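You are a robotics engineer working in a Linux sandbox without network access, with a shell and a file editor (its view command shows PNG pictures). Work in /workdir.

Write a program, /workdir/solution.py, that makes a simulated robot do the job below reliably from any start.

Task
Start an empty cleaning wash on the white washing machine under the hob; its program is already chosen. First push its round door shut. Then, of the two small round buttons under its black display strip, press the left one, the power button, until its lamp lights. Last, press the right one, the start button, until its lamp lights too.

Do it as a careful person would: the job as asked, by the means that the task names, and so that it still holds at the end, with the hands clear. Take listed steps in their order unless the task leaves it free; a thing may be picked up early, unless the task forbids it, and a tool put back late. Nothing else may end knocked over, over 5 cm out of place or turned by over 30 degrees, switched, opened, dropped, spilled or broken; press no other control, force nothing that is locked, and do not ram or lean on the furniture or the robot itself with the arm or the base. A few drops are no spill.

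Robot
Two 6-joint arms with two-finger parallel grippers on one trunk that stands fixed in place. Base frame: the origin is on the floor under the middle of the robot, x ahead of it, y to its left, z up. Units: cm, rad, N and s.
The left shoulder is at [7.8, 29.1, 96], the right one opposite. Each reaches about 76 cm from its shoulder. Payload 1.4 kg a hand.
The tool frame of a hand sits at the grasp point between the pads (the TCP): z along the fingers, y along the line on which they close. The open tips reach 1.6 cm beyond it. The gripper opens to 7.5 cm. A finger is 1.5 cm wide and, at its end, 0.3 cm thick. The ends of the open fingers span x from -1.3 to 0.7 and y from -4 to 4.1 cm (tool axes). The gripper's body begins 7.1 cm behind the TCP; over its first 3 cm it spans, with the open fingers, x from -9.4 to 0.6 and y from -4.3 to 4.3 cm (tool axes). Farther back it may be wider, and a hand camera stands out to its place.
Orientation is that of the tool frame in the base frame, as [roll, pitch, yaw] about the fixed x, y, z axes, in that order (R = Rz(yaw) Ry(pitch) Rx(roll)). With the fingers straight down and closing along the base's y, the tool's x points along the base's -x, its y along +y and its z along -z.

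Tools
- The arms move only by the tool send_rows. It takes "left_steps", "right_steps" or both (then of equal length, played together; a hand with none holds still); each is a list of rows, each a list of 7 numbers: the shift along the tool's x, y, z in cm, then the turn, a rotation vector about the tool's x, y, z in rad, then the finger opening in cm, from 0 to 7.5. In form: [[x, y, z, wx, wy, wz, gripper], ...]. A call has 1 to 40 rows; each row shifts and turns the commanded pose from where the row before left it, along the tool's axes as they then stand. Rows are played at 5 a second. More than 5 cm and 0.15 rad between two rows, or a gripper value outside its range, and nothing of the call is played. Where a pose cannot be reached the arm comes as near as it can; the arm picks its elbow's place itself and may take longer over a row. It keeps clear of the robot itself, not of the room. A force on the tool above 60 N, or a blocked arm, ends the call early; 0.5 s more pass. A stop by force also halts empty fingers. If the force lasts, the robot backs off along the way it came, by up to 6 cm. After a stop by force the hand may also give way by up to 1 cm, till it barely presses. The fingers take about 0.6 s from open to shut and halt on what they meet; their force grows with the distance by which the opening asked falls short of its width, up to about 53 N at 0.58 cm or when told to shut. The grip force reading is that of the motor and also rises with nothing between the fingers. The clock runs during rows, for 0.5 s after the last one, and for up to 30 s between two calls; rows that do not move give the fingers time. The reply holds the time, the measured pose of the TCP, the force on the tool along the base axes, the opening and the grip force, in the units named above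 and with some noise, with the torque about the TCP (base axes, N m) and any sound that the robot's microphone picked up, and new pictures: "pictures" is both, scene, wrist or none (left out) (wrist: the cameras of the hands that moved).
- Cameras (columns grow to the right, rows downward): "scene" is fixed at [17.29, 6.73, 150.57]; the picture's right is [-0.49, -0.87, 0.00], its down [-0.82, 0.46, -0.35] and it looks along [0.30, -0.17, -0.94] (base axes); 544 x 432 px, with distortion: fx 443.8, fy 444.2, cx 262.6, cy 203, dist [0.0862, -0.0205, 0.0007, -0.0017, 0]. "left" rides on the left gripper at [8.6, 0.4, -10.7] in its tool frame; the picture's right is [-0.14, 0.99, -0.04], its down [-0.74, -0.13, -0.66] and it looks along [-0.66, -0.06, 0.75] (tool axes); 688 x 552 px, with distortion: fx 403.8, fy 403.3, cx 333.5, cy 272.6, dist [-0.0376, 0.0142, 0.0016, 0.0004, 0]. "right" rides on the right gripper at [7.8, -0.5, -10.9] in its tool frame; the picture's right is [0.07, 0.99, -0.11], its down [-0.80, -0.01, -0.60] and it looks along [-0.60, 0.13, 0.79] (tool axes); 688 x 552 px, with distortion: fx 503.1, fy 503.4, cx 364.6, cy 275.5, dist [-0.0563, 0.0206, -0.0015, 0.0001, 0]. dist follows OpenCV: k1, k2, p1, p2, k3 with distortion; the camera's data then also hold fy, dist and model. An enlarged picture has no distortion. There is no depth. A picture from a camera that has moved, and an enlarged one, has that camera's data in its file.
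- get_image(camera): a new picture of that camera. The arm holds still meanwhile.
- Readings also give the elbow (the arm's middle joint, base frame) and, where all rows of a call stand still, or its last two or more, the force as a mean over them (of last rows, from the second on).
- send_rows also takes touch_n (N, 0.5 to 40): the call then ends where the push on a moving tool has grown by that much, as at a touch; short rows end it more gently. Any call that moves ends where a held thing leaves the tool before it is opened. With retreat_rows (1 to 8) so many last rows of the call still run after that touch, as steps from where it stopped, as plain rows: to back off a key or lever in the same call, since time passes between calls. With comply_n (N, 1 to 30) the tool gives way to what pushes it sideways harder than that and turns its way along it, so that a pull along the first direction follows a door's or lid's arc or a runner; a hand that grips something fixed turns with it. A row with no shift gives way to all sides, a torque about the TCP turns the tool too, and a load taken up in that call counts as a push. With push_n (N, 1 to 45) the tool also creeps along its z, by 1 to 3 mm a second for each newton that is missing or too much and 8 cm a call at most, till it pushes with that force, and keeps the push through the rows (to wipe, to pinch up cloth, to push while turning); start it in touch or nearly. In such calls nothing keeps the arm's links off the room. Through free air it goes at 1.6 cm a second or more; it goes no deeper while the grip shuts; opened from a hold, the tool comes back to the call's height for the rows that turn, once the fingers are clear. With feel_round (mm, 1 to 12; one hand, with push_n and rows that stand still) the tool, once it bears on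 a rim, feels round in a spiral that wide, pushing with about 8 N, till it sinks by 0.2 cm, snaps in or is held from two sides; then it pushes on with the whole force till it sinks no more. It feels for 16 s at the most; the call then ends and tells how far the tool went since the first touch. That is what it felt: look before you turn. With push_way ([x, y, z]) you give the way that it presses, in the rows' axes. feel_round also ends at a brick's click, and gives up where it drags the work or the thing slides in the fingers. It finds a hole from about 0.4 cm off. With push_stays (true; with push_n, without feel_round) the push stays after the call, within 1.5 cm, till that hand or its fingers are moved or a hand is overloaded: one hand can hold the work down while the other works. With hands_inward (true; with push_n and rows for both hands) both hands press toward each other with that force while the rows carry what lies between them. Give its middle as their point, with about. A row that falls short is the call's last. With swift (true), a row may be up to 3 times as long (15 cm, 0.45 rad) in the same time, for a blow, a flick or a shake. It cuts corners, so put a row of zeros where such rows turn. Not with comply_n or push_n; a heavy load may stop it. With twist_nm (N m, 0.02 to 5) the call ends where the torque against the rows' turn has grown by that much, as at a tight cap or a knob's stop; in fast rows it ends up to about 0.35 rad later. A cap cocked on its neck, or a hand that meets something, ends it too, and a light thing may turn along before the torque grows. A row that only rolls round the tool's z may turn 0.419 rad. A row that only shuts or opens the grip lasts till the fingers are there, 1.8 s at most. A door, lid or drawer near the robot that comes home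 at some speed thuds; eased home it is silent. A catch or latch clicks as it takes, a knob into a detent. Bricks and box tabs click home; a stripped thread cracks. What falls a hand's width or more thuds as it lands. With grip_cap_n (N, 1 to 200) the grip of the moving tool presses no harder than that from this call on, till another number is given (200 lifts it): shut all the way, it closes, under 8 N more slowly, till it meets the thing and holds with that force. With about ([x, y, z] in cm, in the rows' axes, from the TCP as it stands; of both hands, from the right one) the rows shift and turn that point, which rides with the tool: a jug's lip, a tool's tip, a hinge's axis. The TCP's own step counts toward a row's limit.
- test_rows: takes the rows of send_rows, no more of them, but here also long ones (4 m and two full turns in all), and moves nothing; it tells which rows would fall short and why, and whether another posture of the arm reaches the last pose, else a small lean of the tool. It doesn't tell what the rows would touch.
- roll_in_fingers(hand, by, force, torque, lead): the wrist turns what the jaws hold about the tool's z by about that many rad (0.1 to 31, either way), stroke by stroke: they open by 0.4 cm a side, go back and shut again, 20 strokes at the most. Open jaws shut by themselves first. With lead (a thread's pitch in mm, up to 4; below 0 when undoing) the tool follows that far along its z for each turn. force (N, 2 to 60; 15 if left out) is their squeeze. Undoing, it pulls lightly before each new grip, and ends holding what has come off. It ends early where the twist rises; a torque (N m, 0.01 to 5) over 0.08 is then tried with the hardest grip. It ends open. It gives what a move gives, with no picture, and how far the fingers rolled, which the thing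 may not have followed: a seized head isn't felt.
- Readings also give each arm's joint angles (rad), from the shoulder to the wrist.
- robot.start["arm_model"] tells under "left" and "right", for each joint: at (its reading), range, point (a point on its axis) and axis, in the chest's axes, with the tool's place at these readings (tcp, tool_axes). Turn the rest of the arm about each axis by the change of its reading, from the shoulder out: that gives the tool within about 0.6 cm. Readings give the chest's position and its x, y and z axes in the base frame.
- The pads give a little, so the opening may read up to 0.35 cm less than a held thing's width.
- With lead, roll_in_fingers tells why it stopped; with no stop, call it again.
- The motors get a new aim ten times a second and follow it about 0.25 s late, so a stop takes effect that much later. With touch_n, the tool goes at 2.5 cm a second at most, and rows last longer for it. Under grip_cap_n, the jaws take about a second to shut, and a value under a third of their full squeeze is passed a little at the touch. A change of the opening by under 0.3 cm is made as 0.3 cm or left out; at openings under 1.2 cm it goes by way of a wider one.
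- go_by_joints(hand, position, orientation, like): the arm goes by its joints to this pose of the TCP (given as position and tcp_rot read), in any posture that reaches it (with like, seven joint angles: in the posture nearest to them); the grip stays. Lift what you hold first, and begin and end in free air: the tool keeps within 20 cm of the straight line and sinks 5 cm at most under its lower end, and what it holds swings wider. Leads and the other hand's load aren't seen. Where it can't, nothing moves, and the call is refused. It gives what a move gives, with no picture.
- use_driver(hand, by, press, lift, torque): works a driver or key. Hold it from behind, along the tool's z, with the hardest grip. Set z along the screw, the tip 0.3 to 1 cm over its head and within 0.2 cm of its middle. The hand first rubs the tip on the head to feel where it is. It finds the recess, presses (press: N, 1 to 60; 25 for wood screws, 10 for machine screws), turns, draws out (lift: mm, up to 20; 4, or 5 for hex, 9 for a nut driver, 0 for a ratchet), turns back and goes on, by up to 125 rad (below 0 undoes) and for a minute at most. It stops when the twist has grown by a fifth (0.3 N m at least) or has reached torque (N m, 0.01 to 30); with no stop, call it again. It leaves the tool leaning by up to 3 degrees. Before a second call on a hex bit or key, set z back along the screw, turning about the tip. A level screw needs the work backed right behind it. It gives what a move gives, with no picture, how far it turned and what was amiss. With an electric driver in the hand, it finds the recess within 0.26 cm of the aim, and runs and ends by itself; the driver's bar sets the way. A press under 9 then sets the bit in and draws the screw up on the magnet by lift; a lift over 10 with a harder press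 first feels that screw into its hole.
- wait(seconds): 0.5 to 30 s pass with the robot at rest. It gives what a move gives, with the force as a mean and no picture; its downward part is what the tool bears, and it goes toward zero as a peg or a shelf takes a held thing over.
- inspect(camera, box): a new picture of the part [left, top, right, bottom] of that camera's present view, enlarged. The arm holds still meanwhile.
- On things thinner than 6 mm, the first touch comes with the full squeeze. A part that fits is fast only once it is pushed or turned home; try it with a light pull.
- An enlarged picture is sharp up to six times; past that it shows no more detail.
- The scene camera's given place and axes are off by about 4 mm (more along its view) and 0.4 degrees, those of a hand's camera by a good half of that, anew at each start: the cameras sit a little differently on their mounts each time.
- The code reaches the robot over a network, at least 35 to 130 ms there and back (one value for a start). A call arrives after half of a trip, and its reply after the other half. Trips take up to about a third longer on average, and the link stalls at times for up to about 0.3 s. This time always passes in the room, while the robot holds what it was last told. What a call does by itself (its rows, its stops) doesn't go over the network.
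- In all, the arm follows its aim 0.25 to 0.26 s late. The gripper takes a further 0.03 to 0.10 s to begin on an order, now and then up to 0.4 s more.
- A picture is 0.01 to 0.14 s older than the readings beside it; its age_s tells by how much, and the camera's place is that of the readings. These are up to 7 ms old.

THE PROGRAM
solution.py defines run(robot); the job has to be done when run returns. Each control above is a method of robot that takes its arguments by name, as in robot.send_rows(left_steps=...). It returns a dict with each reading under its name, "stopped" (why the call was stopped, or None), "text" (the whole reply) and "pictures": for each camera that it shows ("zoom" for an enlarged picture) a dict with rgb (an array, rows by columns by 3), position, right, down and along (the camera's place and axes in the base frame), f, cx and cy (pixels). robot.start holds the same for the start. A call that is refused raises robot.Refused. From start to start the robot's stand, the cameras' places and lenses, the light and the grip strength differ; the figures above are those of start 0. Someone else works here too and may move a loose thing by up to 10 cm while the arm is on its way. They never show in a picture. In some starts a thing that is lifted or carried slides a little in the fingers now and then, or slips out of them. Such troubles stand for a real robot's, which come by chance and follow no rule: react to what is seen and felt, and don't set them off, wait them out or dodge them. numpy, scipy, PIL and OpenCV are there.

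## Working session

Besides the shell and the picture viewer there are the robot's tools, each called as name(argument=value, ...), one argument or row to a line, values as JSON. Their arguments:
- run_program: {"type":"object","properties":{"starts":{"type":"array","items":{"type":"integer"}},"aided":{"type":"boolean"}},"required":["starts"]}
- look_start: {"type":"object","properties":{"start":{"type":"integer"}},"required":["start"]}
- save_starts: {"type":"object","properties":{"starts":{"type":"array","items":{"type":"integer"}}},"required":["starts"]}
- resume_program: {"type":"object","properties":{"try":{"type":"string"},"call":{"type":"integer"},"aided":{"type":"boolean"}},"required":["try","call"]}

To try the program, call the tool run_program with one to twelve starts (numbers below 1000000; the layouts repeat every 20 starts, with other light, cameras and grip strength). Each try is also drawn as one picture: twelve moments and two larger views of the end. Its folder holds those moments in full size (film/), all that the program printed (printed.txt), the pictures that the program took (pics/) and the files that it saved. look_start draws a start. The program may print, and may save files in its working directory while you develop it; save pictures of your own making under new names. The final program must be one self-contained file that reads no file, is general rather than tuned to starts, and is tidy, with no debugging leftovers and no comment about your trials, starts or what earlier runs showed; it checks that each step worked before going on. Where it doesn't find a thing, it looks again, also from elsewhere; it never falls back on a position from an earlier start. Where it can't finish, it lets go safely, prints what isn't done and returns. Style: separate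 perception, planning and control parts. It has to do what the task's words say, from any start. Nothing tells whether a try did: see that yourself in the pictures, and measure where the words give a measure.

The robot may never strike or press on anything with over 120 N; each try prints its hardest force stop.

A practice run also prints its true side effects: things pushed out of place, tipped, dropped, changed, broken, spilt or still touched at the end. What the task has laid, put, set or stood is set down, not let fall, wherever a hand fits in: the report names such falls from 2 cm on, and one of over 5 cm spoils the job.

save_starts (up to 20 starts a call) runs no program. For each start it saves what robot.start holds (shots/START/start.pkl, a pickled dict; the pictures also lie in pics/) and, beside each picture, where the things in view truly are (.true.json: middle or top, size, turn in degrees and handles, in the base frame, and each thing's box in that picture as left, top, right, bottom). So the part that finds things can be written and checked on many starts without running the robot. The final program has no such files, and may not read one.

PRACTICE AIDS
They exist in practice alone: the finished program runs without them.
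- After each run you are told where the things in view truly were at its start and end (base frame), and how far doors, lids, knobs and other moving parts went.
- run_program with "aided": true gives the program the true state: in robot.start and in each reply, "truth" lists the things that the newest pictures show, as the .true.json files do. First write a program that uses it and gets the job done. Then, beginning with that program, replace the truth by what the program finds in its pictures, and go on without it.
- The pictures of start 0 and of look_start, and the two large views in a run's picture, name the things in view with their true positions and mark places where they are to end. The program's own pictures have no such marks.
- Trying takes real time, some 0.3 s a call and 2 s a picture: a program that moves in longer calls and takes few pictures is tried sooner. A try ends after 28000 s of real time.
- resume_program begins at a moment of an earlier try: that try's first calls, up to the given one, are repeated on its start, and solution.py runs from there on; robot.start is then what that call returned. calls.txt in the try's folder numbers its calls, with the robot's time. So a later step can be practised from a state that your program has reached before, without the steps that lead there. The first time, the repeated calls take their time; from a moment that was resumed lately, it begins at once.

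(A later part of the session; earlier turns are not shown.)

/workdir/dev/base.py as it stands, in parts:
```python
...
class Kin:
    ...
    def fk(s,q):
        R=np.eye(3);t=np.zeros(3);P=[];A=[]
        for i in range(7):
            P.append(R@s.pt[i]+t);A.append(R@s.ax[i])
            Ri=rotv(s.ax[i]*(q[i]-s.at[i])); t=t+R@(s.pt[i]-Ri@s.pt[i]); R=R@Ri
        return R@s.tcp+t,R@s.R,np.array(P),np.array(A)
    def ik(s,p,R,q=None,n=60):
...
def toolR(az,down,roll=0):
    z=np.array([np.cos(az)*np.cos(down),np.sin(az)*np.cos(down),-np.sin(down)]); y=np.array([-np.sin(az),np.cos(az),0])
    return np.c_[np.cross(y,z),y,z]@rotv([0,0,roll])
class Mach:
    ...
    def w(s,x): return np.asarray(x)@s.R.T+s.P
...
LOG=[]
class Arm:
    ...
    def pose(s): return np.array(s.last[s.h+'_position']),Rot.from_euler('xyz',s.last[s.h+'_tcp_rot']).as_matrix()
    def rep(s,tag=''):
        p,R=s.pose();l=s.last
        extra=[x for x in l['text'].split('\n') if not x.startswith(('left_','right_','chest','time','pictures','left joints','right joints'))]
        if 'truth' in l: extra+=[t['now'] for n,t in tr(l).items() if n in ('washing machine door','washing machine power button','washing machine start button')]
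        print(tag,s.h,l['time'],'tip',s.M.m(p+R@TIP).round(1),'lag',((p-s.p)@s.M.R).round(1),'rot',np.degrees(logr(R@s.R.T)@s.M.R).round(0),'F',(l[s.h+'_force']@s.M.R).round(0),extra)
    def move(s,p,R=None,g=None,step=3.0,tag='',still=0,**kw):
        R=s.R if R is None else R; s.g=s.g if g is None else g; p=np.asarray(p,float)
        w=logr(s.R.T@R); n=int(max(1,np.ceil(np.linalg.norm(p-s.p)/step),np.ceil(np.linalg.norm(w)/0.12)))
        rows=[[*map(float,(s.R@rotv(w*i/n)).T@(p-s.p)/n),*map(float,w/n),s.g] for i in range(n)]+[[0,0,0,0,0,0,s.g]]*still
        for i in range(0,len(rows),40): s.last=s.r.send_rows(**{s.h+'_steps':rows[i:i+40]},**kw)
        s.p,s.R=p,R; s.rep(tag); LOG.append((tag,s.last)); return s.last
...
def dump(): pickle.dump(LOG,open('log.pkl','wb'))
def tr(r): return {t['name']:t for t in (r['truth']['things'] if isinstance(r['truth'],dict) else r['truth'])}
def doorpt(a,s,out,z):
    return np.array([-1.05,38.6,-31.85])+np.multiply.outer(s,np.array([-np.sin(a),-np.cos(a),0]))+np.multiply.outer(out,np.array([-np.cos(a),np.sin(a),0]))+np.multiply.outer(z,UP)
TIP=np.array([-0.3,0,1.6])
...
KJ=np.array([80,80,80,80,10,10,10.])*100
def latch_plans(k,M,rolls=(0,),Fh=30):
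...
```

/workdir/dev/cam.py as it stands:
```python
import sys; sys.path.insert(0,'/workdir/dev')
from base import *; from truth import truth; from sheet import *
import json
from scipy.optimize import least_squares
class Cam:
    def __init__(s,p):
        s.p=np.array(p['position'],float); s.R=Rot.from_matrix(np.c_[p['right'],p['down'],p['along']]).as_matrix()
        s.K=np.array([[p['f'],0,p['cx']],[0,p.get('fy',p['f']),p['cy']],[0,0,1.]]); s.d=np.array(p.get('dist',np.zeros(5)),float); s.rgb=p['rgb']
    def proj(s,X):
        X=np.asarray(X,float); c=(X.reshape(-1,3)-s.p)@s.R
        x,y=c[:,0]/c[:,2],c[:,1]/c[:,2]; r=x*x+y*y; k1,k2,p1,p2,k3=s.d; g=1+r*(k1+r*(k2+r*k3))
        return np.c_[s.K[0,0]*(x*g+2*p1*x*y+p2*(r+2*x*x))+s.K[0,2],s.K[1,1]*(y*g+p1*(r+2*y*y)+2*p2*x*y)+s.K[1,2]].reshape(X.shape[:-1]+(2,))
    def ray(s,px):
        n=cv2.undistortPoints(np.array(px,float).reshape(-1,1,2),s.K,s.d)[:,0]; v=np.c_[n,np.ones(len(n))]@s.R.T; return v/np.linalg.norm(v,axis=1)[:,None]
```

```bash
cd /workdir && cat > dev/e3.py <<'E'
import builtins
OUT=open('out.txt','w')
def print(*a): builtins.print(*a,file=OUT,flush=True)
def run(robot):
    M=Arm.M=Mach(tr(robot.start)); L=Arm(robot,'left'); R=Arm(robot,'right'); LOG.append(('start',robot.start)); d=np.radians
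    try:
        R.move([27,-22,100],toolR(d(25),d(80)),tag='lookR')
        L.move([32,30,98],toolR(d(-25),d(80)),tag='lookL')
        A={'left':L,'right':R}[HAND]; k=Kin(robot.start,HAND)
        G,c,tau,q,tip,T=latch_plans(k,M); i=np.nonzero((q[:,1]<1.92)&(abs(q[:,5]-1.57)<1.1))[0][0]
        (phi,az,dn,ro),tau,q,T=G[i],tau[i],q[i],T[i]; print(G[i],tau,q)
        s,z=23.2+19*np.cos(d(phi)),19*np.sin(d(phi))
        def go(a,o,up=0,**kw):
            f=np.clip((a-5)/25,0,1); Tn=toolR(M.yaw+d(az+f*(AZ-az)),d(dn+f*(40-dn)))
            return A.move(M.w(doorpt(d(a),s,o,z+up))-Tn@TIP,Tn,**kw)
        go(30,8,20,g=0,tag='above'); go(30,8,tag='pre')
        for a in [30,20,10,5,2.5]: go(a,3,step=1,tag=f'a{a}')
        q0,e=k.ik(A.p,A.R,q); t0=A.pose()[0]
        for F in np.arange(3,55,3):
            p,Rn,_,_=k.fk(q0+tau*F/KJ)
            r=A.move(p,Rn,step=0.6,tag=f'F{F}',still=2)
            if r['stopped'] or 'click' in r['text'] or np.linalg.norm(((A.pose()[0]-t0)@M.R)[1:])>2.5: break
        A.move(A.p,still=3,tag='hold')
        go(0,3,step=1,tag='ease')
        go(0,10,tag='back',pictures='both')
    finally: dump()
E
(cat dev/base.py; echo "HAND='right';AZ=45"; cat dev/e3.py) > solution.py
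```

```text
(no output)
```

run_program(
  starts=[0,18],
  aided=true,
)

```text
start 0: the program ran to its end; ended at 42 s after 23 calls; force stops 0; side effects: none; picture: runs/006_start0/film.png
truly, at the start (base frame, cm): washing machine door middle [65.6, 9.4, 43.9], turned to 30.0 degrees (shut 0.0, open 130.0); washing machine power button middle [63.6, -11.7, 75.7], slid to -0.0 (shut 0.0, open 0.2); washing machine start button middle [56.9, -19.8, 75.7], slid to -0.0 (shut 0.0, open 0.2); washing machine program dial middle [73.0, 0.7, 77.3], turned to 90.0 degrees (shut 0.0, open 315.0); quilted pot grip middle [68.7, -28.2, 92.6]; microwave door middle [54.8, -50.1, 105.2], turned to 0.0 degrees (shut 0.0, open 95.0); seaside fridge magnet middle [49.6, -39.8, 65.6], turned -130.0 degrees
truly, at the end (base frame, cm): washing machine door middle [73.1, -0.4, 43.9], turned to -0.0 degrees (shut 0.0, open 130.0); washing machine power button middle [63.6, -11.7, 75.7], slid to -0.0 (shut 0.0, open 0.2); washing machine start button middle [56.9, -19.8, 75.7], slid to -0.0 (shut 0.0, open 0.2); washing machine program dial middle [73.0, 0.7, 77.3], turned to 90.0 degrees (shut 0.0, open 315.0); seaside fridge magnet middle [49.6, -39.8, 65.6], turned -130.0 degrees; purple fridge magnet middle [43.2, -47.5, 51.6], turned -130.0 degrees
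truly, parts that move: washing machine door turns from 0 (shut) to 130 (open) degrees: 30 at the start, -0 to 30 on the way, -0 at the end; washing machine power button slides from 0 (shut) to 2 (open) mm: -0 at the start, -0 to -0 on the way, -0 at the end; washing machine start button slides from 0 (shut) to 2 (open) mm: -0 at the start, -0 to -0 on the way, -0 at the end; washing machine program dial turns from 0 (shut) to 315 (open) degrees: 90 at the start, 90 to 90 on the way, 90 at the end; microwave door turns from 0 (shut) to 95 (open) degrees: 0 at the start, 0 to 0 on the way, 0 at the end; washing machine soap drawer slides from 0 (shut) to 200 (open) mm: 0 at the start, 0 to 0 on the way, 0 at the end; washing machine drum turns from 0 (shut) to 120 (open) degrees: 0 at the start, 0 to 0 on the way, 0 at the end

start 18: the program ran to its end; ended at 33 s after 22 calls; force stops 1, the hardest at 64 N; side effects: none; picture: runs/006_start18/film.png
truly, at the start (base frame, cm): washing machine door middle [52.5, -2.0, 44.1], turned to 30.0 degrees (shut 0.0, open 130.0); washing machine power button middle [46.2, -22.3, 75.9], slid to -0.0 (shut 0.0, open 0.2); washing machine start button middle [37.9, -28.8, 75.9], slid to -0.0 (shut 0.0, open 0.2); quilted pot grip middle [47.8, -39.4, 92.8]; gas hob front left knob middle [57.1, -36.1, 92.9], turned to 0.0 degrees (shut 0.0, open 160.0); washing machine program dial middle [57.8, -12.1, 77.5], turned to 90.0 degrees (shut 0.0, open 315.0); small saucepan middle [68.7, -25.5, 101.3], turned 148.0 degrees
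truly, at the end (base frame, cm): washing machine door middle [52.5, -2.0, 44.1], turned to 30.0 degrees (shut 0.0, open 130.0); washing machine power button middle [46.2, -22.3, 75.9], slid to -0.0 (shut 0.0, open 0.2); washing machine start button middle [37.9, -28.8, 75.9], slid to -0.0 (shut 0.0, open 0.2); washing machine program dial middle [57.8, -12.1, 77.5], turned to 90.0 degrees (shut 0.0, open 315.0); quilted pot grip middle [47.8, -39.4, 92.8]; seaside fridge magnet middle [26.7, -46.9, 65.9], turned -142.0 degrees; gas hob front left knob middle [57.1, -36.1, 92.9], turned to 0.0 degrees (shut 0.0, open 160.0)
truly, parts that move: washing machine door turns from 0 (shut) to 130 (open) degrees: 30 at the start, 30 to 30 on the way, 30 at the end; washing machine power button slides from 0 (shut) to 2 (open) mm: -0 at the start, -0 to -0 on the way, -0 at the end; washing machine start button slides from 0 (shut) to 2 (open) mm: -0 at the start, -0 to -0 on the way, -0 at the end; gas hob front left knob turns from 0 (shut) to 160 (open) degrees: 0 at the start, 0 to 0 on the way, 0 at the end; washing machine program dial turns from 0 (shut) to 315 (open) degrees: 90 at the start, 90 to 90 on the way, 90 at the end; washing machine soap drawer slides from 0 (shut) to 200 (open) mm: 0 at the start, 0 to 0 on the way, 0 at the end
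```

```bash
cd /workdir && for f in runs/006*/out.txt; do tail -n +3 $f | cut -c1-220; done; (cat dev/base.py; echo "HAND='left';AZ=0"; cat dev/e3.py) > solution.py
```

```text
[35. 15. 15.  0.] [-58.28 -12.07   0.    -9.57  -3.57   8.88  -1.21] [ 0.61  1.9   0.    0.86 -0.7   2.56  0.42]
above right 7.6 tip [-27.2   9.2  -0.5] lag [0.2 0.2 0.5] rot [ 1.  0. -0.] F [  1. -11.   3.] [30.0, -0.0, -0.0]
pre right 9.6 tip [-27.3   9.4 -20.8] lag [0.1 0.3 0.1] rot [ 0.  0. -0.] F [  1. -14.   8.] [30.0, -0.0, -0.0]
a30 right 11.2 tip [-23.1   5.9 -21.8] lag [-0.1 -0.6 -0.8] rot [-1.  0. -0.] F [-1.  9. -9.] [28.5, -0.0, -0.0]
a20 right 13.2 tip [-17.4   3.3 -21.1] lag [-0.2  0.1 -0.1] rot [-0.  0.  1.] F [-1. -3.  4.] [19.6, -0.0, -0.0]
a10 right 15.3 tip [-10.9   1.4 -20.8] lag [-0.1  0.4  0.1] rot [0. 0. 1.] F [-1. -1.  2.] [9.7, -0.0, -0.0]
a5 right 16.6 tip [ -7.6   0.8 -20.5] lag [-0.2  0.5  0.4] rot [0. 0. 1.] F [-3. -8. 10.] [5.2, -0.0, -0.0]
a2.5 right 17.6 tip [ -6.    0.4 -20.5] lag [-0.3  0.4  0.5] rot [0. 0. 0.] F [-2.  1.  2.] [3.1, -0.0, -0.0]
F3 right 19.2 tip [ -5.5   0.3 -20.4] lag [-1.2  0.8 -0.1] rot [-0.  1.  2.] F [-5. -5.  6.] [2.5, -0.0, -0.0]
F6 right 20.8 tip [ -5.3   0.2 -20.4] lag [-2.4  1.3 -0.7] rot [-1.  2.  5.] F [-6. -1.  1.] [2.4, -0.0, -0.0]
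F9 right 22.4 tip [ -5.1   0.2 -20.3] lag [-3.5  1.9 -1.3] rot [-1.  3.  7.] F [-8.  1. -2.] [2.3, -0.0, -0.0]
F12 right 23.9 tip [ -4.9   0.1 -20.3] lag [-4.6  2.5 -1.9] rot [-2.  4.  9.] F [-12.  -2.   1.] [2.2, -0.0, -0.0]
F15 right 25.5 tip [ -4.7   0.  -20.2] lag [-5.7  3.2 -2.5] rot [-2.  5. 12.] F [-14.   6.  -4.] [2.1, -0.0, -0.0]
F18 right 27.1 tip [ -4.5  -0.1 -20.2] lag [-6.7  3.9 -3.2] rot [-3.  5. 14.] F [-16.   2.  -0.] [2.0, -0.0, -0.0]
F21 right 28.7 tip [ -4.3  -0.1 -20.2] lag [-7.7  4.6 -3.8] rot [-3.  6. 16.] F [-18.   2.  -4.] [1.9, -0.0, -0.0]
F24 right 30.3 tip [ -4.1  -0.2 -20.2] lag [-8.7  5.4 -4.4] rot [-3.  7. 19.] F [-21.   2.  -3.] [1.8, -0.0, -0.0]
F27 right 31.9 tip [ -3.9  -0.3 -20.1] lag [-9.6  6.2 -4.9] rot [-4.  8. 21.] F [-23.   4.  -4.] [1.7, -0.0, -0.0]
F30 right 33.4 tip [ -3.3  -0.5 -20. ] lag [-10.1   7.   -5.4] rot [-3.  9. 23.] F [-24.   2.  -2.] [0.9, -0.0, -0.0]
F33 right 35.0 tip [ -2.6  -0.8 -19.9] lag [-10.5   7.7  -5.9] rot [-4.  9. 25.] F [-30.  -4.   2.] ['heard: click', -0.0, -0.0, -0.0]
hold right 36.4 tip [ -2.6  -0.8 -19.9] lag [-10.5   7.7  -5.9] rot [-4.  9. 25.] F [-29.  -4.   2.] [-0.0, -0.0, -0.0]
ease right 40.4 tip [ -4.    0.2 -20.2] lag [0.  0.4 0.7] rot [ 1. -0. -0.] F [-2. -7.  6.] [-0.0, -0.0, -0.0]
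back right 41.5 tip [-11.2  -0.6 -21.9] lag [-0.2 -0.4 -0.9] rot [-1.  0.  0.] F [ 2.  3. -5.] [-0.0, -0.0, -0.0]
[25.  22.5 20.   0. ] [-37.96  -0.34   0.    -0.31  -0.12  12.41  -1.72] [ 0.66  1.73  0.    1.85 -1.26  2.62  0.68]
above right 5.8 tip [-22.7   0.1   5.4] lag [ 5.8 -7.5  9.5] rot [-12.   7.  11.] F [ 4. -4.  1.] ["right hand out of reach, approached as far as the arm can: row 9 (row 9: the arm would meet the robot's body; short by 1
pre right 6.6 tip [-22.7   0.1   5.4] lag [ 5.8 -7.5 29.6] rot [-12.   7.  11.] F [ 2. -2.  1.] ["right hand out of reach, approached as far as the arm can: row 1 (row 1: the arm would meet the robot's body; short by 2.9
a30 right 8.3 tip [-18.   -1.6   5. ] lag [ 6.2 -6.7 29.1] rot [-13.   7.  10.] F [-1.  2.  2.] [30.0, -0.0, -0.0]
a20 right 10.3 tip [-11.6  -3.8   4.7] lag [ 6.4 -5.5 28.8] rot [-13.   7.  11.] F [-3.  2. -2.] [30.0, -0.0, -0.0]
a10 right 12.3 tip [-4.6 -4.6  4.7] lag [ 6.7 -4.1 28.9] rot [-12.   7.  11.] F [0. 1. 2.] [30.0, -0.0, -0.0]
a5 right 13.7 tip [-1.  -5.   4.3] lag [ 6.7 -3.8 28.4] rot [-12.   7.  11.] F [-1. -3.  3.] [30.0, -0.0, -0.0]
a2.5 right 14.6 tip [-0.3 -5.   3.9] lag [ 5.7 -3.6 28.1] rot [-13.   8.  13.] F [-10.  -7.   8.] [30.0, -0.0, -0.0]
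F3 right 16.0 tip [-0.2 -4.9  3.6] lag [ 4.9 -3.  27.4] rot [-13.  10.  15.] F [-12.  -4.   8.] [30.0, -0.0, -0.0]
F6 right 17.4 tip [-0.1 -4.9  3.6] lag [ 4.2 -2.5 27. ] rot [-13.  11.  17.] F [-14.  -6.  10.] [30.0, -0.0, -0.0]
F9 right 18.7 tip [-0.  -5.   3.5] lag [ 3.5 -2.  26.5] rot [-14.  12.  19.] F [-19.  -7.  11.] [30.0, -0.0, -0.0]
F12 right 20.1 tip [ 0.1 -5.   3.4] lag [ 2.8 -1.4 26. ] rot [-14.  13.  22.] F [-22.  -7.  13.] [30.0, -0.0, -0.0]
F15 right 21.5 tip [ 0.2 -5.   3.3] lag [ 2.1 -0.8 25.5] rot [-15.  15.  24.] F [-27.  -9.  16.] [30.0, -0.0, -0.0]
F18 right 22.8 tip [ 0.3 -5.   3.3] lag [ 1.5 -0.2 25. ] rot [-15.  16.  26.] F [-32. -11.  18.] [30.0, -0.0, -0.0]
F21 right 24.2 tip [ 0.4 -5.   3.3] lag [ 0.9  0.4 24.5] rot [-16.  17.  29.] F [-35. -12.  19.] [30.0, -0.0, -0.0]
F24 right 25.6 tip [ 0.4 -5.1  3.3] lag [ 0.4  1.  24.1] rot [-17.  18.  31.] F [-40. -13.  21.] [30.0, -0.0, -0.0]
F27 right 27.0 tip [ 0.5 -5.1  3.2] lag [-0.2  1.6 23.6] rot [-18.  19.  33.] F [-44. -15.  23.] [30.0, -0.0, -0.0]
F30 right 27.8 tip [-0.6 -5.   2.2] lag [-1.8  2.4 22.2] rot [-18.  24.  38.] F [ 0. -1.  0.] ['stops so far: 1, the hardest at 64 N', 'stopped in row 2 (right hand): the force on the tool passed its limit at 64 N (the r
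hold right 29.2 tip [-0.4 -5.1  2.3] lag [-1.6  2.3 22.3] rot [-19.  23.  38.] F [-3. -0.  2.] ['stops so far: 1, the hardest at 64 N', 30.0, -0.0, -0.0]
ease right 31.8 tip [-8.5 -4.9  0. ] lag [-3.7 -3.6 24.6] rot [-18.  20.  35.] F [ 2.  1. -2.] ['stops so far: 1, the hardest at 64 N', 30.0, -0.0, -0.0]
back right 32.7 tip [-11.7  -6.6   1.8] lag [ 0.1 -5.3 26.4] rot [-18.  21.  35.] F [ 2.  4. -4.] ["right hand out of reach, approached as far as the arm can: row 2 (row 2: the arm would meet the robot's body; short by 0
```

run_program(
  starts=[0,18],
  aided=true,
)

```text
start 0: the program ran to its end; ended at 45 s after 22 calls; force stops 0; side effects: none; picture: runs/007_start0/film.png
truly, at the start (base frame, cm): washing machine door middle [65.6, 9.4, 43.9], turned to 30.0 degrees (shut 0.0, open 130.0); washing machine power button middle [63.6, -11.7, 75.7], slid to -0.0 (shut 0.0, open 0.2); washing machine start button middle [56.9, -19.8, 75.7], slid to -0.0 (shut 0.0, open 0.2); washing machine program dial middle [73.0, 0.7, 77.3], turned to 90.0 degrees (shut 0.0, open 315.0); quilted pot grip middle [68.7, -28.2, 92.6]; microwave door middle [54.8, -50.1, 105.2], turned to 0.0 degrees (shut 0.0, open 95.0); seaside fridge magnet middle [49.6, -39.8, 65.6], turned -130.0 degrees
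truly, at the end (base frame, cm): washing machine door middle [72.3, 0.3, 43.9], turned to 2.6 degrees (shut 0.0, open 130.0); washing machine power button middle [63.6, -11.7, 75.7], slid to -0.0 (shut 0.0, open 0.2); washing machine start button middle [56.9, -19.8, 75.7], slid to -0.0 (shut 0.0, open 0.2); microwave door middle [54.8, -50.1, 105.2], turned to 0.0 degrees (shut 0.0, open 95.0); washing machine program dial middle [73.0, 0.7, 77.3], turned to 90.0 degrees (shut 0.0, open 315.0); quilted pot grip middle [68.7, -28.2, 92.6]; seaside fridge magnet middle [49.6, -39.8, 65.6], turned -130.0 degrees
truly, parts that move: washing machine door turns from 0 (shut) to 130 (open) degrees: 30 at the start, 1.9 to 30 on the way, 2.6 at the end; washing machine power button slides from 0 (shut) to 2 (open) mm: -0 at the start, -0 to -0 on the way, -0 at the end; washing machine start button slides from 0 (shut) to 2 (open) mm: -0 at the start, -0 to -0 on the way, -0 at the end; washing machine program dial turns from 0 (shut) to 315 (open) degrees: 90 at the start, 90 to 90 on the way, 90 at the end; microwave door turns from 0 (shut) to 95 (open) degrees: 0 at the start, 0 to 0 on the way, 0 at the end; washing machine soap drawer slides from 0 (shut) to 200 (open) mm: 0 at the start, 0 to 0 on the way, 0 at the end; washing machine drum turns from 0 (shut) to 120 (open) degrees: 0 at the start, 0 to 0 on the way, 0 at the end

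start 18: the program ran to its end; ended at 46 s after 23 calls; force stops 0; side effects: none; picture: runs/007_start18/film.png
truly, at the start (base frame, cm): washing machine door middle [52.5, -2.0, 44.1], turned to 30.0 degrees (shut 0.0, open 130.0); washing machine power button middle [46.2, -22.3, 75.9], slid to -0.0 (shut 0.0, open 0.2); washing machine start button middle [37.9, -28.8, 75.9], slid to -0.0 (shut 0.0, open 0.2); quilted pot grip middle [47.8, -39.4, 92.8]; gas hob front left knob middle [57.1, -36.1, 92.9], turned to 0.0 degrees (shut 0.0, open 160.0); washing machine program dial middle [57.8, -12.1, 77.5], turned to 90.0 degrees (shut 0.0, open 315.0); small saucepan middle [68.7, -25.5, 101.3], turned 148.0 degrees
truly, at the end (base frame, cm): washing machine door middle [57.8, -13.1, 44.1], turned to -0.0 degrees (shut 0.0, open 130.0); washing machine power button middle [46.2, -22.3, 75.9], slid to -0.0 (shut 0.0, open 0.2); washing machine start button middle [37.9, -28.8, 75.9], slid to -0.0 (shut 0.0, open 0.2); quilted pot grip middle [47.8, -39.4, 92.8]; gas hob front left knob middle [57.1, -36.1, 92.9], turned to 0.0 degrees (shut 0.0, open 160.0); washing machine program dial middle [57.8, -12.1, 77.5], turned to 90.0 degrees (shut 0.0, open 315.0); seaside fridge magnet middle [26.7, -46.9, 65.9], turned -142.0 degrees
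truly, parts that move: washing machine door turns from 0 (shut) to 130 (open) degrees: 30 at the start, -0 to 30 on the way, -0 at the end; washing machine power button slides from 0 (shut) to 2 (open) mm: -0 at the start, -0 to -0 on the way, -0 at the end; washing machine start button slides from 0 (shut) to 2 (open) mm: -0 at the start, -0 to -0 on the way, -0 at the end; gas hob front left knob turns from 0 (shut) to 160 (open) degrees: 0 at the start, 0 to 0 on the way, 0 at the end; washing machine program dial turns from 0 (shut) to 315 (open) degrees: 90 at the start, 90 to 90 on the way, 90 at the end; washing machine soap drawer slides from 0 (shut) to 200 (open) mm: 0 at the start, 0 to 0 on the way, 0 at the end; washing machine drum turns from 0 (shut) to 120 (open) degrees: 0 at the start, 0 to 0 on the way, 0 at the end
```

```bash
cd /workdir && for f in runs/007*/out.txt; do tail -n +3 $f | cut -c1-220; done
```

```text
[75.   7.5  5.   0. ] [ 24.61 -51.5    0.   -38.6   -9.65  -3.87   0.85] [ 0.44  1.9   0.    0.77 -1.    1.44 -0.01]
above left 6.6 tip [-22.5  18.5   6.6] lag [-0.5  0.2  0.1] rot [0. 0. 1.] F [-6. -3.  1.] [30.0, -0.0, -0.0]
pre left 8.6 tip [-22.1  18.7 -13.4] lag [-0.1  0.4  0.1] rot [0. 0. 0.] F [-5. -3.  4.] [30.0, -0.0, -0.0]
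a30 left 10.2 tip [-17.5  16.  -12.8] lag [0.2 0.2 0.7] rot [ 0. -1. -0.] F [-10.  -3.   9.] [29.5, -0.0, -0.0]
a20 left 11.8 tip [-13.5  13.4 -13.1] lag [-0.   0.2  0.4] rot [ 0.  0. -0.] F [-3. -1.  4.] [19.6, -0.0, -0.0]
a10 left 13.3 tip [ -8.7  11.7 -13.3] lag [0.1 0.3 0.2] rot [ 0.  0. -0.] F [-5. -1.  5.] [9.9, -0.0, -0.0]
a5 left 14.5 tip [ -6.3  11.1 -13.2] lag [0.2 0.3 0.3] rot [ 0.  1. -0.] F [-8. -3.  6.] [4.8, -0.0, -0.0]
a2.5 left 15.7 tip [ -5.2  11.  -12.8] lag [0.1 0.4 0.6] rot [ 0. -0. -0.] F [-9. -2.  8.] [3.1, -0.0, -0.0]
F3 left 17.6 tip [ -4.9  10.6 -12.6] lag [-0.9  0.5 -1.6] rot [-0.  3.  1.] F [-8. -2.  5.] [2.5, -0.0, -0.0]
F6 left 19.6 tip [ -4.7  10.5 -12.5] lag [-1.9  1.  -4. ] rot [-1.  6.  2.] F [-5.  1.  0.] [2.5, -0.0, -0.0]
F9 left 21.6 tip [ -4.7  10.5 -12.4] lag [-2.9  1.5 -6.5] rot [-2.  9.  3.] F [-4.  3. -5.] [2.4, -0.0, -0.0]
F12 left 23.6 tip [ -4.6  10.4 -12.2] lag [-3.7  2.1 -8.9] rot [-3. 12.  4.] F [-5.  3. -6.] [2.4, -0.0, -0.0]
F15 left 25.6 tip [ -4.4  10.4 -12. ] lag [ -4.4   2.7 -11.4] rot [-4. 16.  6.] F [-9.  3. -7.] [2.3, -0.0, -0.0]
F18 left 27.5 tip [ -4.4  10.3 -11.9] lag [ -4.9   3.4 -13.9] rot [-4. 19.  7.] F [-10.   3.  -9.] [2.2, -0.0, -0.0]
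F21 left 29.5 tip [ -4.2  10.2 -11.7] lag [ -5.4   4.1 -16.3] rot [-5. 22.  8.] F [-10.   4. -11.] [2.2, -0.0, -0.0]
F24 left 31.5 tip [ -4.2  10.2 -11.6] lag [ -5.7   4.8 -18.9] rot [-6. 26.  9.] F [-17.   3.  -9.] [2.1, -0.0, -0.0]
F27 left 33.5 tip [ -4.   10.2 -11.5] lag [ -5.8   5.6 -21.4] rot [-7. 29. 10.] F [-24.   2.  -8.] [2.0, -0.0, -0.0]
F30 left 36.0 tip [ -4.4  10.2 -12. ] lag [ -6.3   6.5 -24.5] rot [-7. 33. 12.] F [-27.  -5.  14.] ['stops so far: 1', 'stopped in row 7 (left hand): the arm was blocked (hand on something outside); the commanded pose is
hold left 37.3 tip [ -4.6  10.3 -12. ] lag [ -6.5   6.5 -24.5] rot [-7. 33. 12.] F [-15.  -4.   8.] ['stops so far: 1', 2.1, -0.0, -0.0]
ease left 43.5 tip [-23.5  11.5 -30.5] lag [-19.3   0.8 -16.1] rot [-7. 32. 11.] F [-1. -1.  2.] ['stops so far: 1', 2.6, -0.0, -0.0]
back left 44.7 tip [-30.3  10.2 -28.1] lag [-19.   -0.5 -13.7] rot [-7. 33. 12.] F [ 1. -1. -6.] ['stops so far: 1', 2.6, -0.0, -0.0]
[ 45. -15.  10.   0.] [  1.54 -46.32   0.   -37.66 -10.33   5.11  -1.29] [ 0.78  1.85  0.    1.09 -1.17  1.19 -0.07]
above left 6.2 tip [-26.7  11.2   1.8] lag [-0.4  0.3  0.2] rot [0. 0. 0.] F [-5.  0.  5.] [30.0, -0.0, -0.0]
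pre left 8.2 tip [-26.3  11.  -18.2] lag [0.  0.2 0.3] rot [ 0.  0. -0.] F [-1.  1.  5.] [30.0, -0.0, -0.0]
a30 left 10.0 tip [-21.7   8.5 -17.9] lag [0.3 0.1 0.5] rot [ 0. -1. -0.] F [-2.  1.  3.] [29.4, -0.0, -0.0]
a20 left 11.9 tip [-16.4   5.5 -18.3] lag [-0.   0.3  0.2] rot [0. 0. 0.] F [-2.  1.  2.] [19.5, -0.0, -0.0]
a10 left 14.0 tip [-10.3   3.4 -18.2] lag [0.  0.3 0.2] rot [0. 0. 0.] F [-3.  1.  6.] [9.4, -0.0, -0.0]
a5 left 15.4 tip [ -7.2   2.7 -18.2] lag [0.  0.3 0.3] rot [ 0. -0.  1.] F [-5.  1.  7.] [4.3, -0.0, -0.0]
a2.5 left 16.3 tip [ -5.8   2.5 -18.2] lag [-0.2  0.4  0.2] rot [ 0. -0.  0.] F [-8.  1.  7.] [2.4, -0.0, -0.0]
F3 left 18.3 tip [ -5.7   2.6 -18.1] lag [-1.4  0.  -1.8] rot [-1.  3. -0.] F [-7.  1.  4.] [2.3, -0.0, -0.0]
F6 left 20.3 tip [ -5.6   2.6 -18. ] lag [-2.6 -0.3 -3.9] rot [-1.  6. -1.] F [-10.   2.   3.] [2.3, -0.0, -0.0]
F9 left 22.2 tip [ -5.4   2.6 -17.9] lag [-3.6 -0.7 -6. ] rot [-2. 10. -2.] F [-13.  -0.   3.] [2.1, -0.0, -0.0]
F12 left 24.2 tip [ -5.4   2.7 -17.8] lag [-4.6 -1.1 -8.2] rot [-3. 13. -2.] F [-13.   0.   0.] [2.1, -0.0, -0.0]
F15 left 26.2 tip [ -5.2   2.7 -17.7] lag [ -5.4  -1.4 -10.4] rot [-3. 17. -3.] F [-16.  -0.  -0.] [2.0, -0.0, -0.0]
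F18 left 28.1 tip [ -5.1   2.7 -17.6] lag [ -6.1  -1.7 -12.7] rot [-3. 20. -4.] F [-21.  -1.   1.] [1.8, -0.0, -0.0]
F21 left 30.1 tip [ -5.    2.7 -17.5] lag [ -6.7  -2.  -15. ] rot [-4. 24. -4.] F [-19.  -0.  -3.] [1.8, -0.0, -0.0]
F24 left 32.1 tip [ -4.9   2.8 -17.4] lag [ -7.2  -2.3 -17.3] rot [-4. 27. -5.] F [-24.  -2.  -2.] [1.7, -0.0, -0.0]
F27 left 34.1 tip [ -4.8   2.8 -17.3] lag [ -7.6  -2.5 -19.6] rot [-5. 30. -6.] F [-23.  -2.  -8.] [1.7, -0.0, -0.0]
F30 left 35.5 tip [ -4.3   3.  -17.3] lag [ -7.4  -2.6 -22.1] rot [-5. 35. -6.] F [-30.  -3.   2.] ['left hand out of reach, approached as far as the arm can: row 4 (row 4: joint 4 at its end (1 is at the shoulder); shor
F33 left 37.2 tip [ -4.2   2.5 -18.2] lag [ -7.6  -3.3 -25.3] rot [-6. 41. -8.] F [-11.  -1.   8.] ['left hand out of reach, approached as far as the arm can: row 3 (row 3: joint 4 at its end (1 is at the shoulder); shor
hold left 38.6 tip [ -4.3   2.5 -18.1] lag [ -7.7  -3.3 -25.3] rot [-6. 41. -7.] F [-0.  1.  1.] ['stops so far: 1', -0.0, -0.0, -0.0]
ease left 44.5 tip [-25.5  -1.3 -32.7] lag [-21.1  -3.1 -13.4] rot [-5. 37. -6.] F [ 1. -1.  1.] ['stops so far: 1', -0.0, -0.0, -0.0]
back left 45.7 tip [-32.2  -0.7 -29. ] lag [-20.7  -2.5  -9.7] rot [-5. 39. -6.] F [-0. -2. -4.] ['stops so far: 1', -0.0, -0.0, -0.0]
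```

```bash
cd /workdir && python3 - <<'E'
import pickle
for run,tags in [('006_start18',['above','F30']),('007_start0',['F30']),('007_start18',['F33']),('006_start0',['F33'])]:
    for t,r in pickle.load(open(f'runs/{run}/log.pkl','rb')):
        if t in tags: print(run,t,{k:v for k,v in r.items() if not k.startswith(('left_','right_','chest','text','truth','pictures','left joints','right joints'))},'\n')
E
cat > dev/e4.py <<'E'
def run(robot):
    M=Arm.M=Mach(tr(robot.start)); L=Arm(robot,'left'); R=Arm(robot,'right'); d=np.radians
    print(robot.test_rows(left_steps=[[0,0,5,0,0,0,7.5]]*2))
    print(robot.test_rows(left_steps=[[0,0,5,0,0,0,7.5],[0,0,80,0,0,0,7.5]]))
    print(robot.test_rows(right_steps=[[5,0,3,0,0,0,7.5]]*5))
    R.move([30,-20,98],toolR(d(25),d(70)))
    R.last=robot.go_by_joints(hand='right',position=R.p.tolist(),orientation=Rot.from_matrix(R.R).as_euler('xyz').tolist(),like=R.last['right_joint angles']); R.rep('joints')
    r=robot.inspect(camera='right',box=[200,100,400,260]); print({k:(v if k!='rgb' else v.shape) for k,v in r['pictures']['zoom'].items()},list(r))
    r=robot.get_image(camera='right'); print(list(r),r['text'])
E
cat dev/base.py dev/e4.py > solution.py
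cd dev; python3 - <<'E'
from cam import *
st=pickle.load(open('/workdir/shots/18/start.pkl','rb')); C=Cam(st['pictures']['scene'])
for px in [(8,900-768),(395,893-768),(386,808-768)]:
    v=C.ray(np.array(px)*544/480)[0]; print([C.p+v*(z-C.p[2])/v[2] for z in (88,90)])
v=C.ray(np.array([388,909-768])*544/480)[0]; print(C.p+v*(12-C.p[0])/v[0])
E
```

```text
006_start18 above {'stopped': None, 'time': 5.8, 'right hand out of reach, approached as far as the arm can': "row 9 (row 9: the arm would meet the robot's body; short by 1.5 cm and 0.035 rad)"} 

006_start18 F30 {'stopped': 'stopped in row 2 (right hand): the force on the tool passed its limit at 64 N (the readings are from after the stop); the commanded pose is now the measured one', 'time': 27.8, 'stops so far': '1, the hardest at 64 N', 'stopped in row 2 (right hand)': 'the force on the tool passed its limit at 64 N (the readings are from after the stop); the commanded pose is now the measured one'} 

007_start0 F30 {'stopped': 'stopped in row 7 (left hand): the arm was blocked (hand on something outside); the commanded pose is now the measured one', 'time': 36.0, 'stops so far': 1, 'stopped in row 7 (left hand)': 'the arm was blocked (hand on something outside); the commanded pose is now the measured one'} 

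007_start18 F33 {'stopped': 'stopped in row 4 (left hand): the arm was blocked (hand on something outside); the commanded pose is now the measured one', 'time': 37.2, 'left hand out of reach, approached as far as the arm can': 'row 3 (row 3: joint 4 at its end (1 is at the shoulder); short by 0.5 cm and 0.017 rad)', 'heard': 'click', 'stops so far': 1, 'stopped in row 4 (left hand)': 'the arm was blocked (hand on something outside); the commanded pose is now the measured one'} 

006_start0 F33 {'stopped': None, 'time': 35.0, 'heard': 'click'} 

[array([ 13.04, -41.76,  88.  ]), array([ 14.29, -40.47,  90.  ])]
[array([17.56, 40.87, 88.  ]), array([18.68, 39.77, 90.  ])]
[array([-5.6 , 44.02, 88.  ]), array([-3.81, 42.83, 90.  ])]
[12.   47.97 69.65]
```

run_program(
  starts=[18],
  aided=true,
)

```text
start 18: the program ran to its end; ended at 3 s after 7 calls; force stops 0; side effects: none; picture: runs/008_start18/film.png
truly, at the start (base frame, cm): washing machine door middle [52.5, -2.0, 44.1], turned to 30.0 degrees (shut 0.0, open 130.0); washing machine power button middle [46.2, -22.3, 75.9], slid to -0.0 (shut 0.0, open 0.2); washing machine start button middle [37.9, -28.8, 75.9], slid to -0.0 (shut 0.0, open 0.2); quilted pot grip middle [47.8, -39.4, 92.8]; gas hob front left knob middle [57.1, -36.1, 92.9], turned to 0.0 degrees (shut 0.0, open 160.0); washing machine program dial middle [57.8, -12.1, 77.5], turned to 90.0 degrees (shut 0.0, open 315.0); small saucepan middle [68.7, -25.5, 101.3], turned 148.0 degrees
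truly, at the end (base frame, cm): washing machine door middle [52.5, -2.0, 44.1], turned to 30.0 degrees (shut 0.0, open 130.0); washing machine power button middle [46.2, -22.3, 75.9], slid to -0.0 (shut 0.0, open 0.2); washing machine start button middle [37.9, -28.8, 75.9], slid to -0.0 (shut 0.0, open 0.2); quilted pot grip middle [47.8, -39.4, 92.8]; gas hob front left knob middle [57.1, -36.1, 92.9], turned to 0.0 degrees (shut 0.0, open 160.0); washing machine program dial middle [57.8, -12.1, 77.5], turned to 90.0 degrees (shut 0.0, open 315.0); seaside fridge magnet middle [26.7, -46.9, 65.9], turned -142.0 degrees; small saucepan middle [68.7, -25.5, 101.3], turned 148.0 degrees
truly, parts that move: washing machine door turns from 0 (shut) to 130 (open) degrees: 30 at the start, 30 to 30 on the way, 30 at the end; washing machine power button slides from 0 (shut) to 2 (open) mm: -0 at the start, -0 to -0 on the way, -0 at the end; washing machine start button slides from 0 (shut) to 2 (open) mm: -0 at the start, -0 to -0 on the way, -0 at the end; gas hob front left knob turns from 0 (shut) to 160 (open) degrees: 0 at the start, 0 to 0 on the way, 0 at the end; washing machine program dial turns from 0 (shut) to 315 (open) degrees: 90 at the start, 90 to 90 on the way, 90 at the end
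ze': [31.6, 16.4, 11.2], 'yaw': 148.0, 'tilt': 0, 'foot_top_z': [95.7, 106.9], 'handles': [[60.3, -20.3, 105.1]]}], 'pictures': {}}
{'stopped': None, 'text': "right hand would fall short: row 3, 4, 5 (row 3: the arm would meet the robot's body; short by 5.8 cm and 0.0 rad; no clear posture reaches the last pose from here)", 'right hand would fall short': "row 3, 4, 5 (row 3: the arm would meet the robot's body; short by 5.8 cm and 0.0 rad; no clear posture reaches the last pose from here)", 'truth': [{'name': 'washing machine door', 'centre': [52.5, -2.0, 44.1], 'handles': [[31.1, 2.6, 44.1]], 'moves': 'turns', 'axis': [0.0, 0.0, -1.0], 'pivot': [75.9, 2.4, 44.1], 'now': 30.0, 'shut_open': [0.0, 130.0]}, {'name': 'washing machine power button', 'centre': [46.2, -22.3, 75.9], 'handles': [[46.1, -22.2, 75.9]], 'moves': 'slides', 'axis': [0.62, -0.79, 0.0], 'now': -0.0, 'shut_open': [0.0, 0.2]}, {'name': 'washing machine start button', 'centre': [37.9, -28.8, 75.9], 'handles': [[37.8, -28.6, 75.9]], 'moves': 'slides', 'axis': [0.62, -0.79, 0.0], 'now': -0.0, 'shut_open': [0.0, 0.2]}, {'name': 'quilted pot grip', 'centre': [47.8, -39.4, 92.8], 'corners': [[52.5, -39.5, 92.6], [46.0, -35.5, 91.9], [43.6, -40.3, 92.7], [50.3, -43.3, 92.5]], 'top_z': 95.3}, {'name': 'gas hob front left knob', 'centre': [57.1, -36.1, 92.9], 'handles': [[57.1, -36.1, 93.2]], 'moves': 'turns', 'axis': [0.0, 0.0, -1.0], 'pivot': [57.1, -36.1, 91.5], 'now': 0.0, 'shut_open': [0.0, 160.0]}, {'name': 'washing machine program dial', 'centre': [57.8, -12.1, 77.5], 'handles': [[57.7, -11.9, 77.5]], 'moves': 'turns', 'axis': [0.62, -0.79, 0.0], 'pivot': [58.5, -12.9, 77.5], 'now': 90.0, 'shut_open': [0.0, 315.0]}, {'name': 'small saucepan', 'centre': [68.7, -25.5, 101.3], 'size': [31.6, 16.4, 11.2], 'yaw':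 148.0, 'tilt': 0, 'foot_top_z': [95.7, 106.9], 'handles': [[60.3, -20.3, 105.1]]}], 'pictures': {}}
 right 1.8 tip [-11.6 -10.3  20.9] lag [0.1 0.2 0.2] rot [-0.  0. -0.] F [2. 3. 2.] [30.0, -0.0, -0.0]
joints right 2.5 tip [-11.6 -10.4  20.6] lag [ 0.   0.1 -0.1] rot [-0.  0. -0.] F [1. 3. 2.] [30.0, -0.0, -0.0]
{'position': array([ 19.81, -25.71, 105.27]), 'right': array([-0.56,  0.83, -0.02]), 'down': array([0.4 , 0.29, 0.87]), 'along': array([ 0.73,  0.48, -0.5 ]), 'f': 1522.4, 'cx': 481.4, 'cy': 637.7, 'age_s': 0.035, 'rgb': (548, 688, 3)} ['stopped', 'text', '3.38 times; it has an f, cx and cy of its own', 'truth', 'pictures']
['stopped', 'text', 'taken', 'truth', 'pictures'] taken
```

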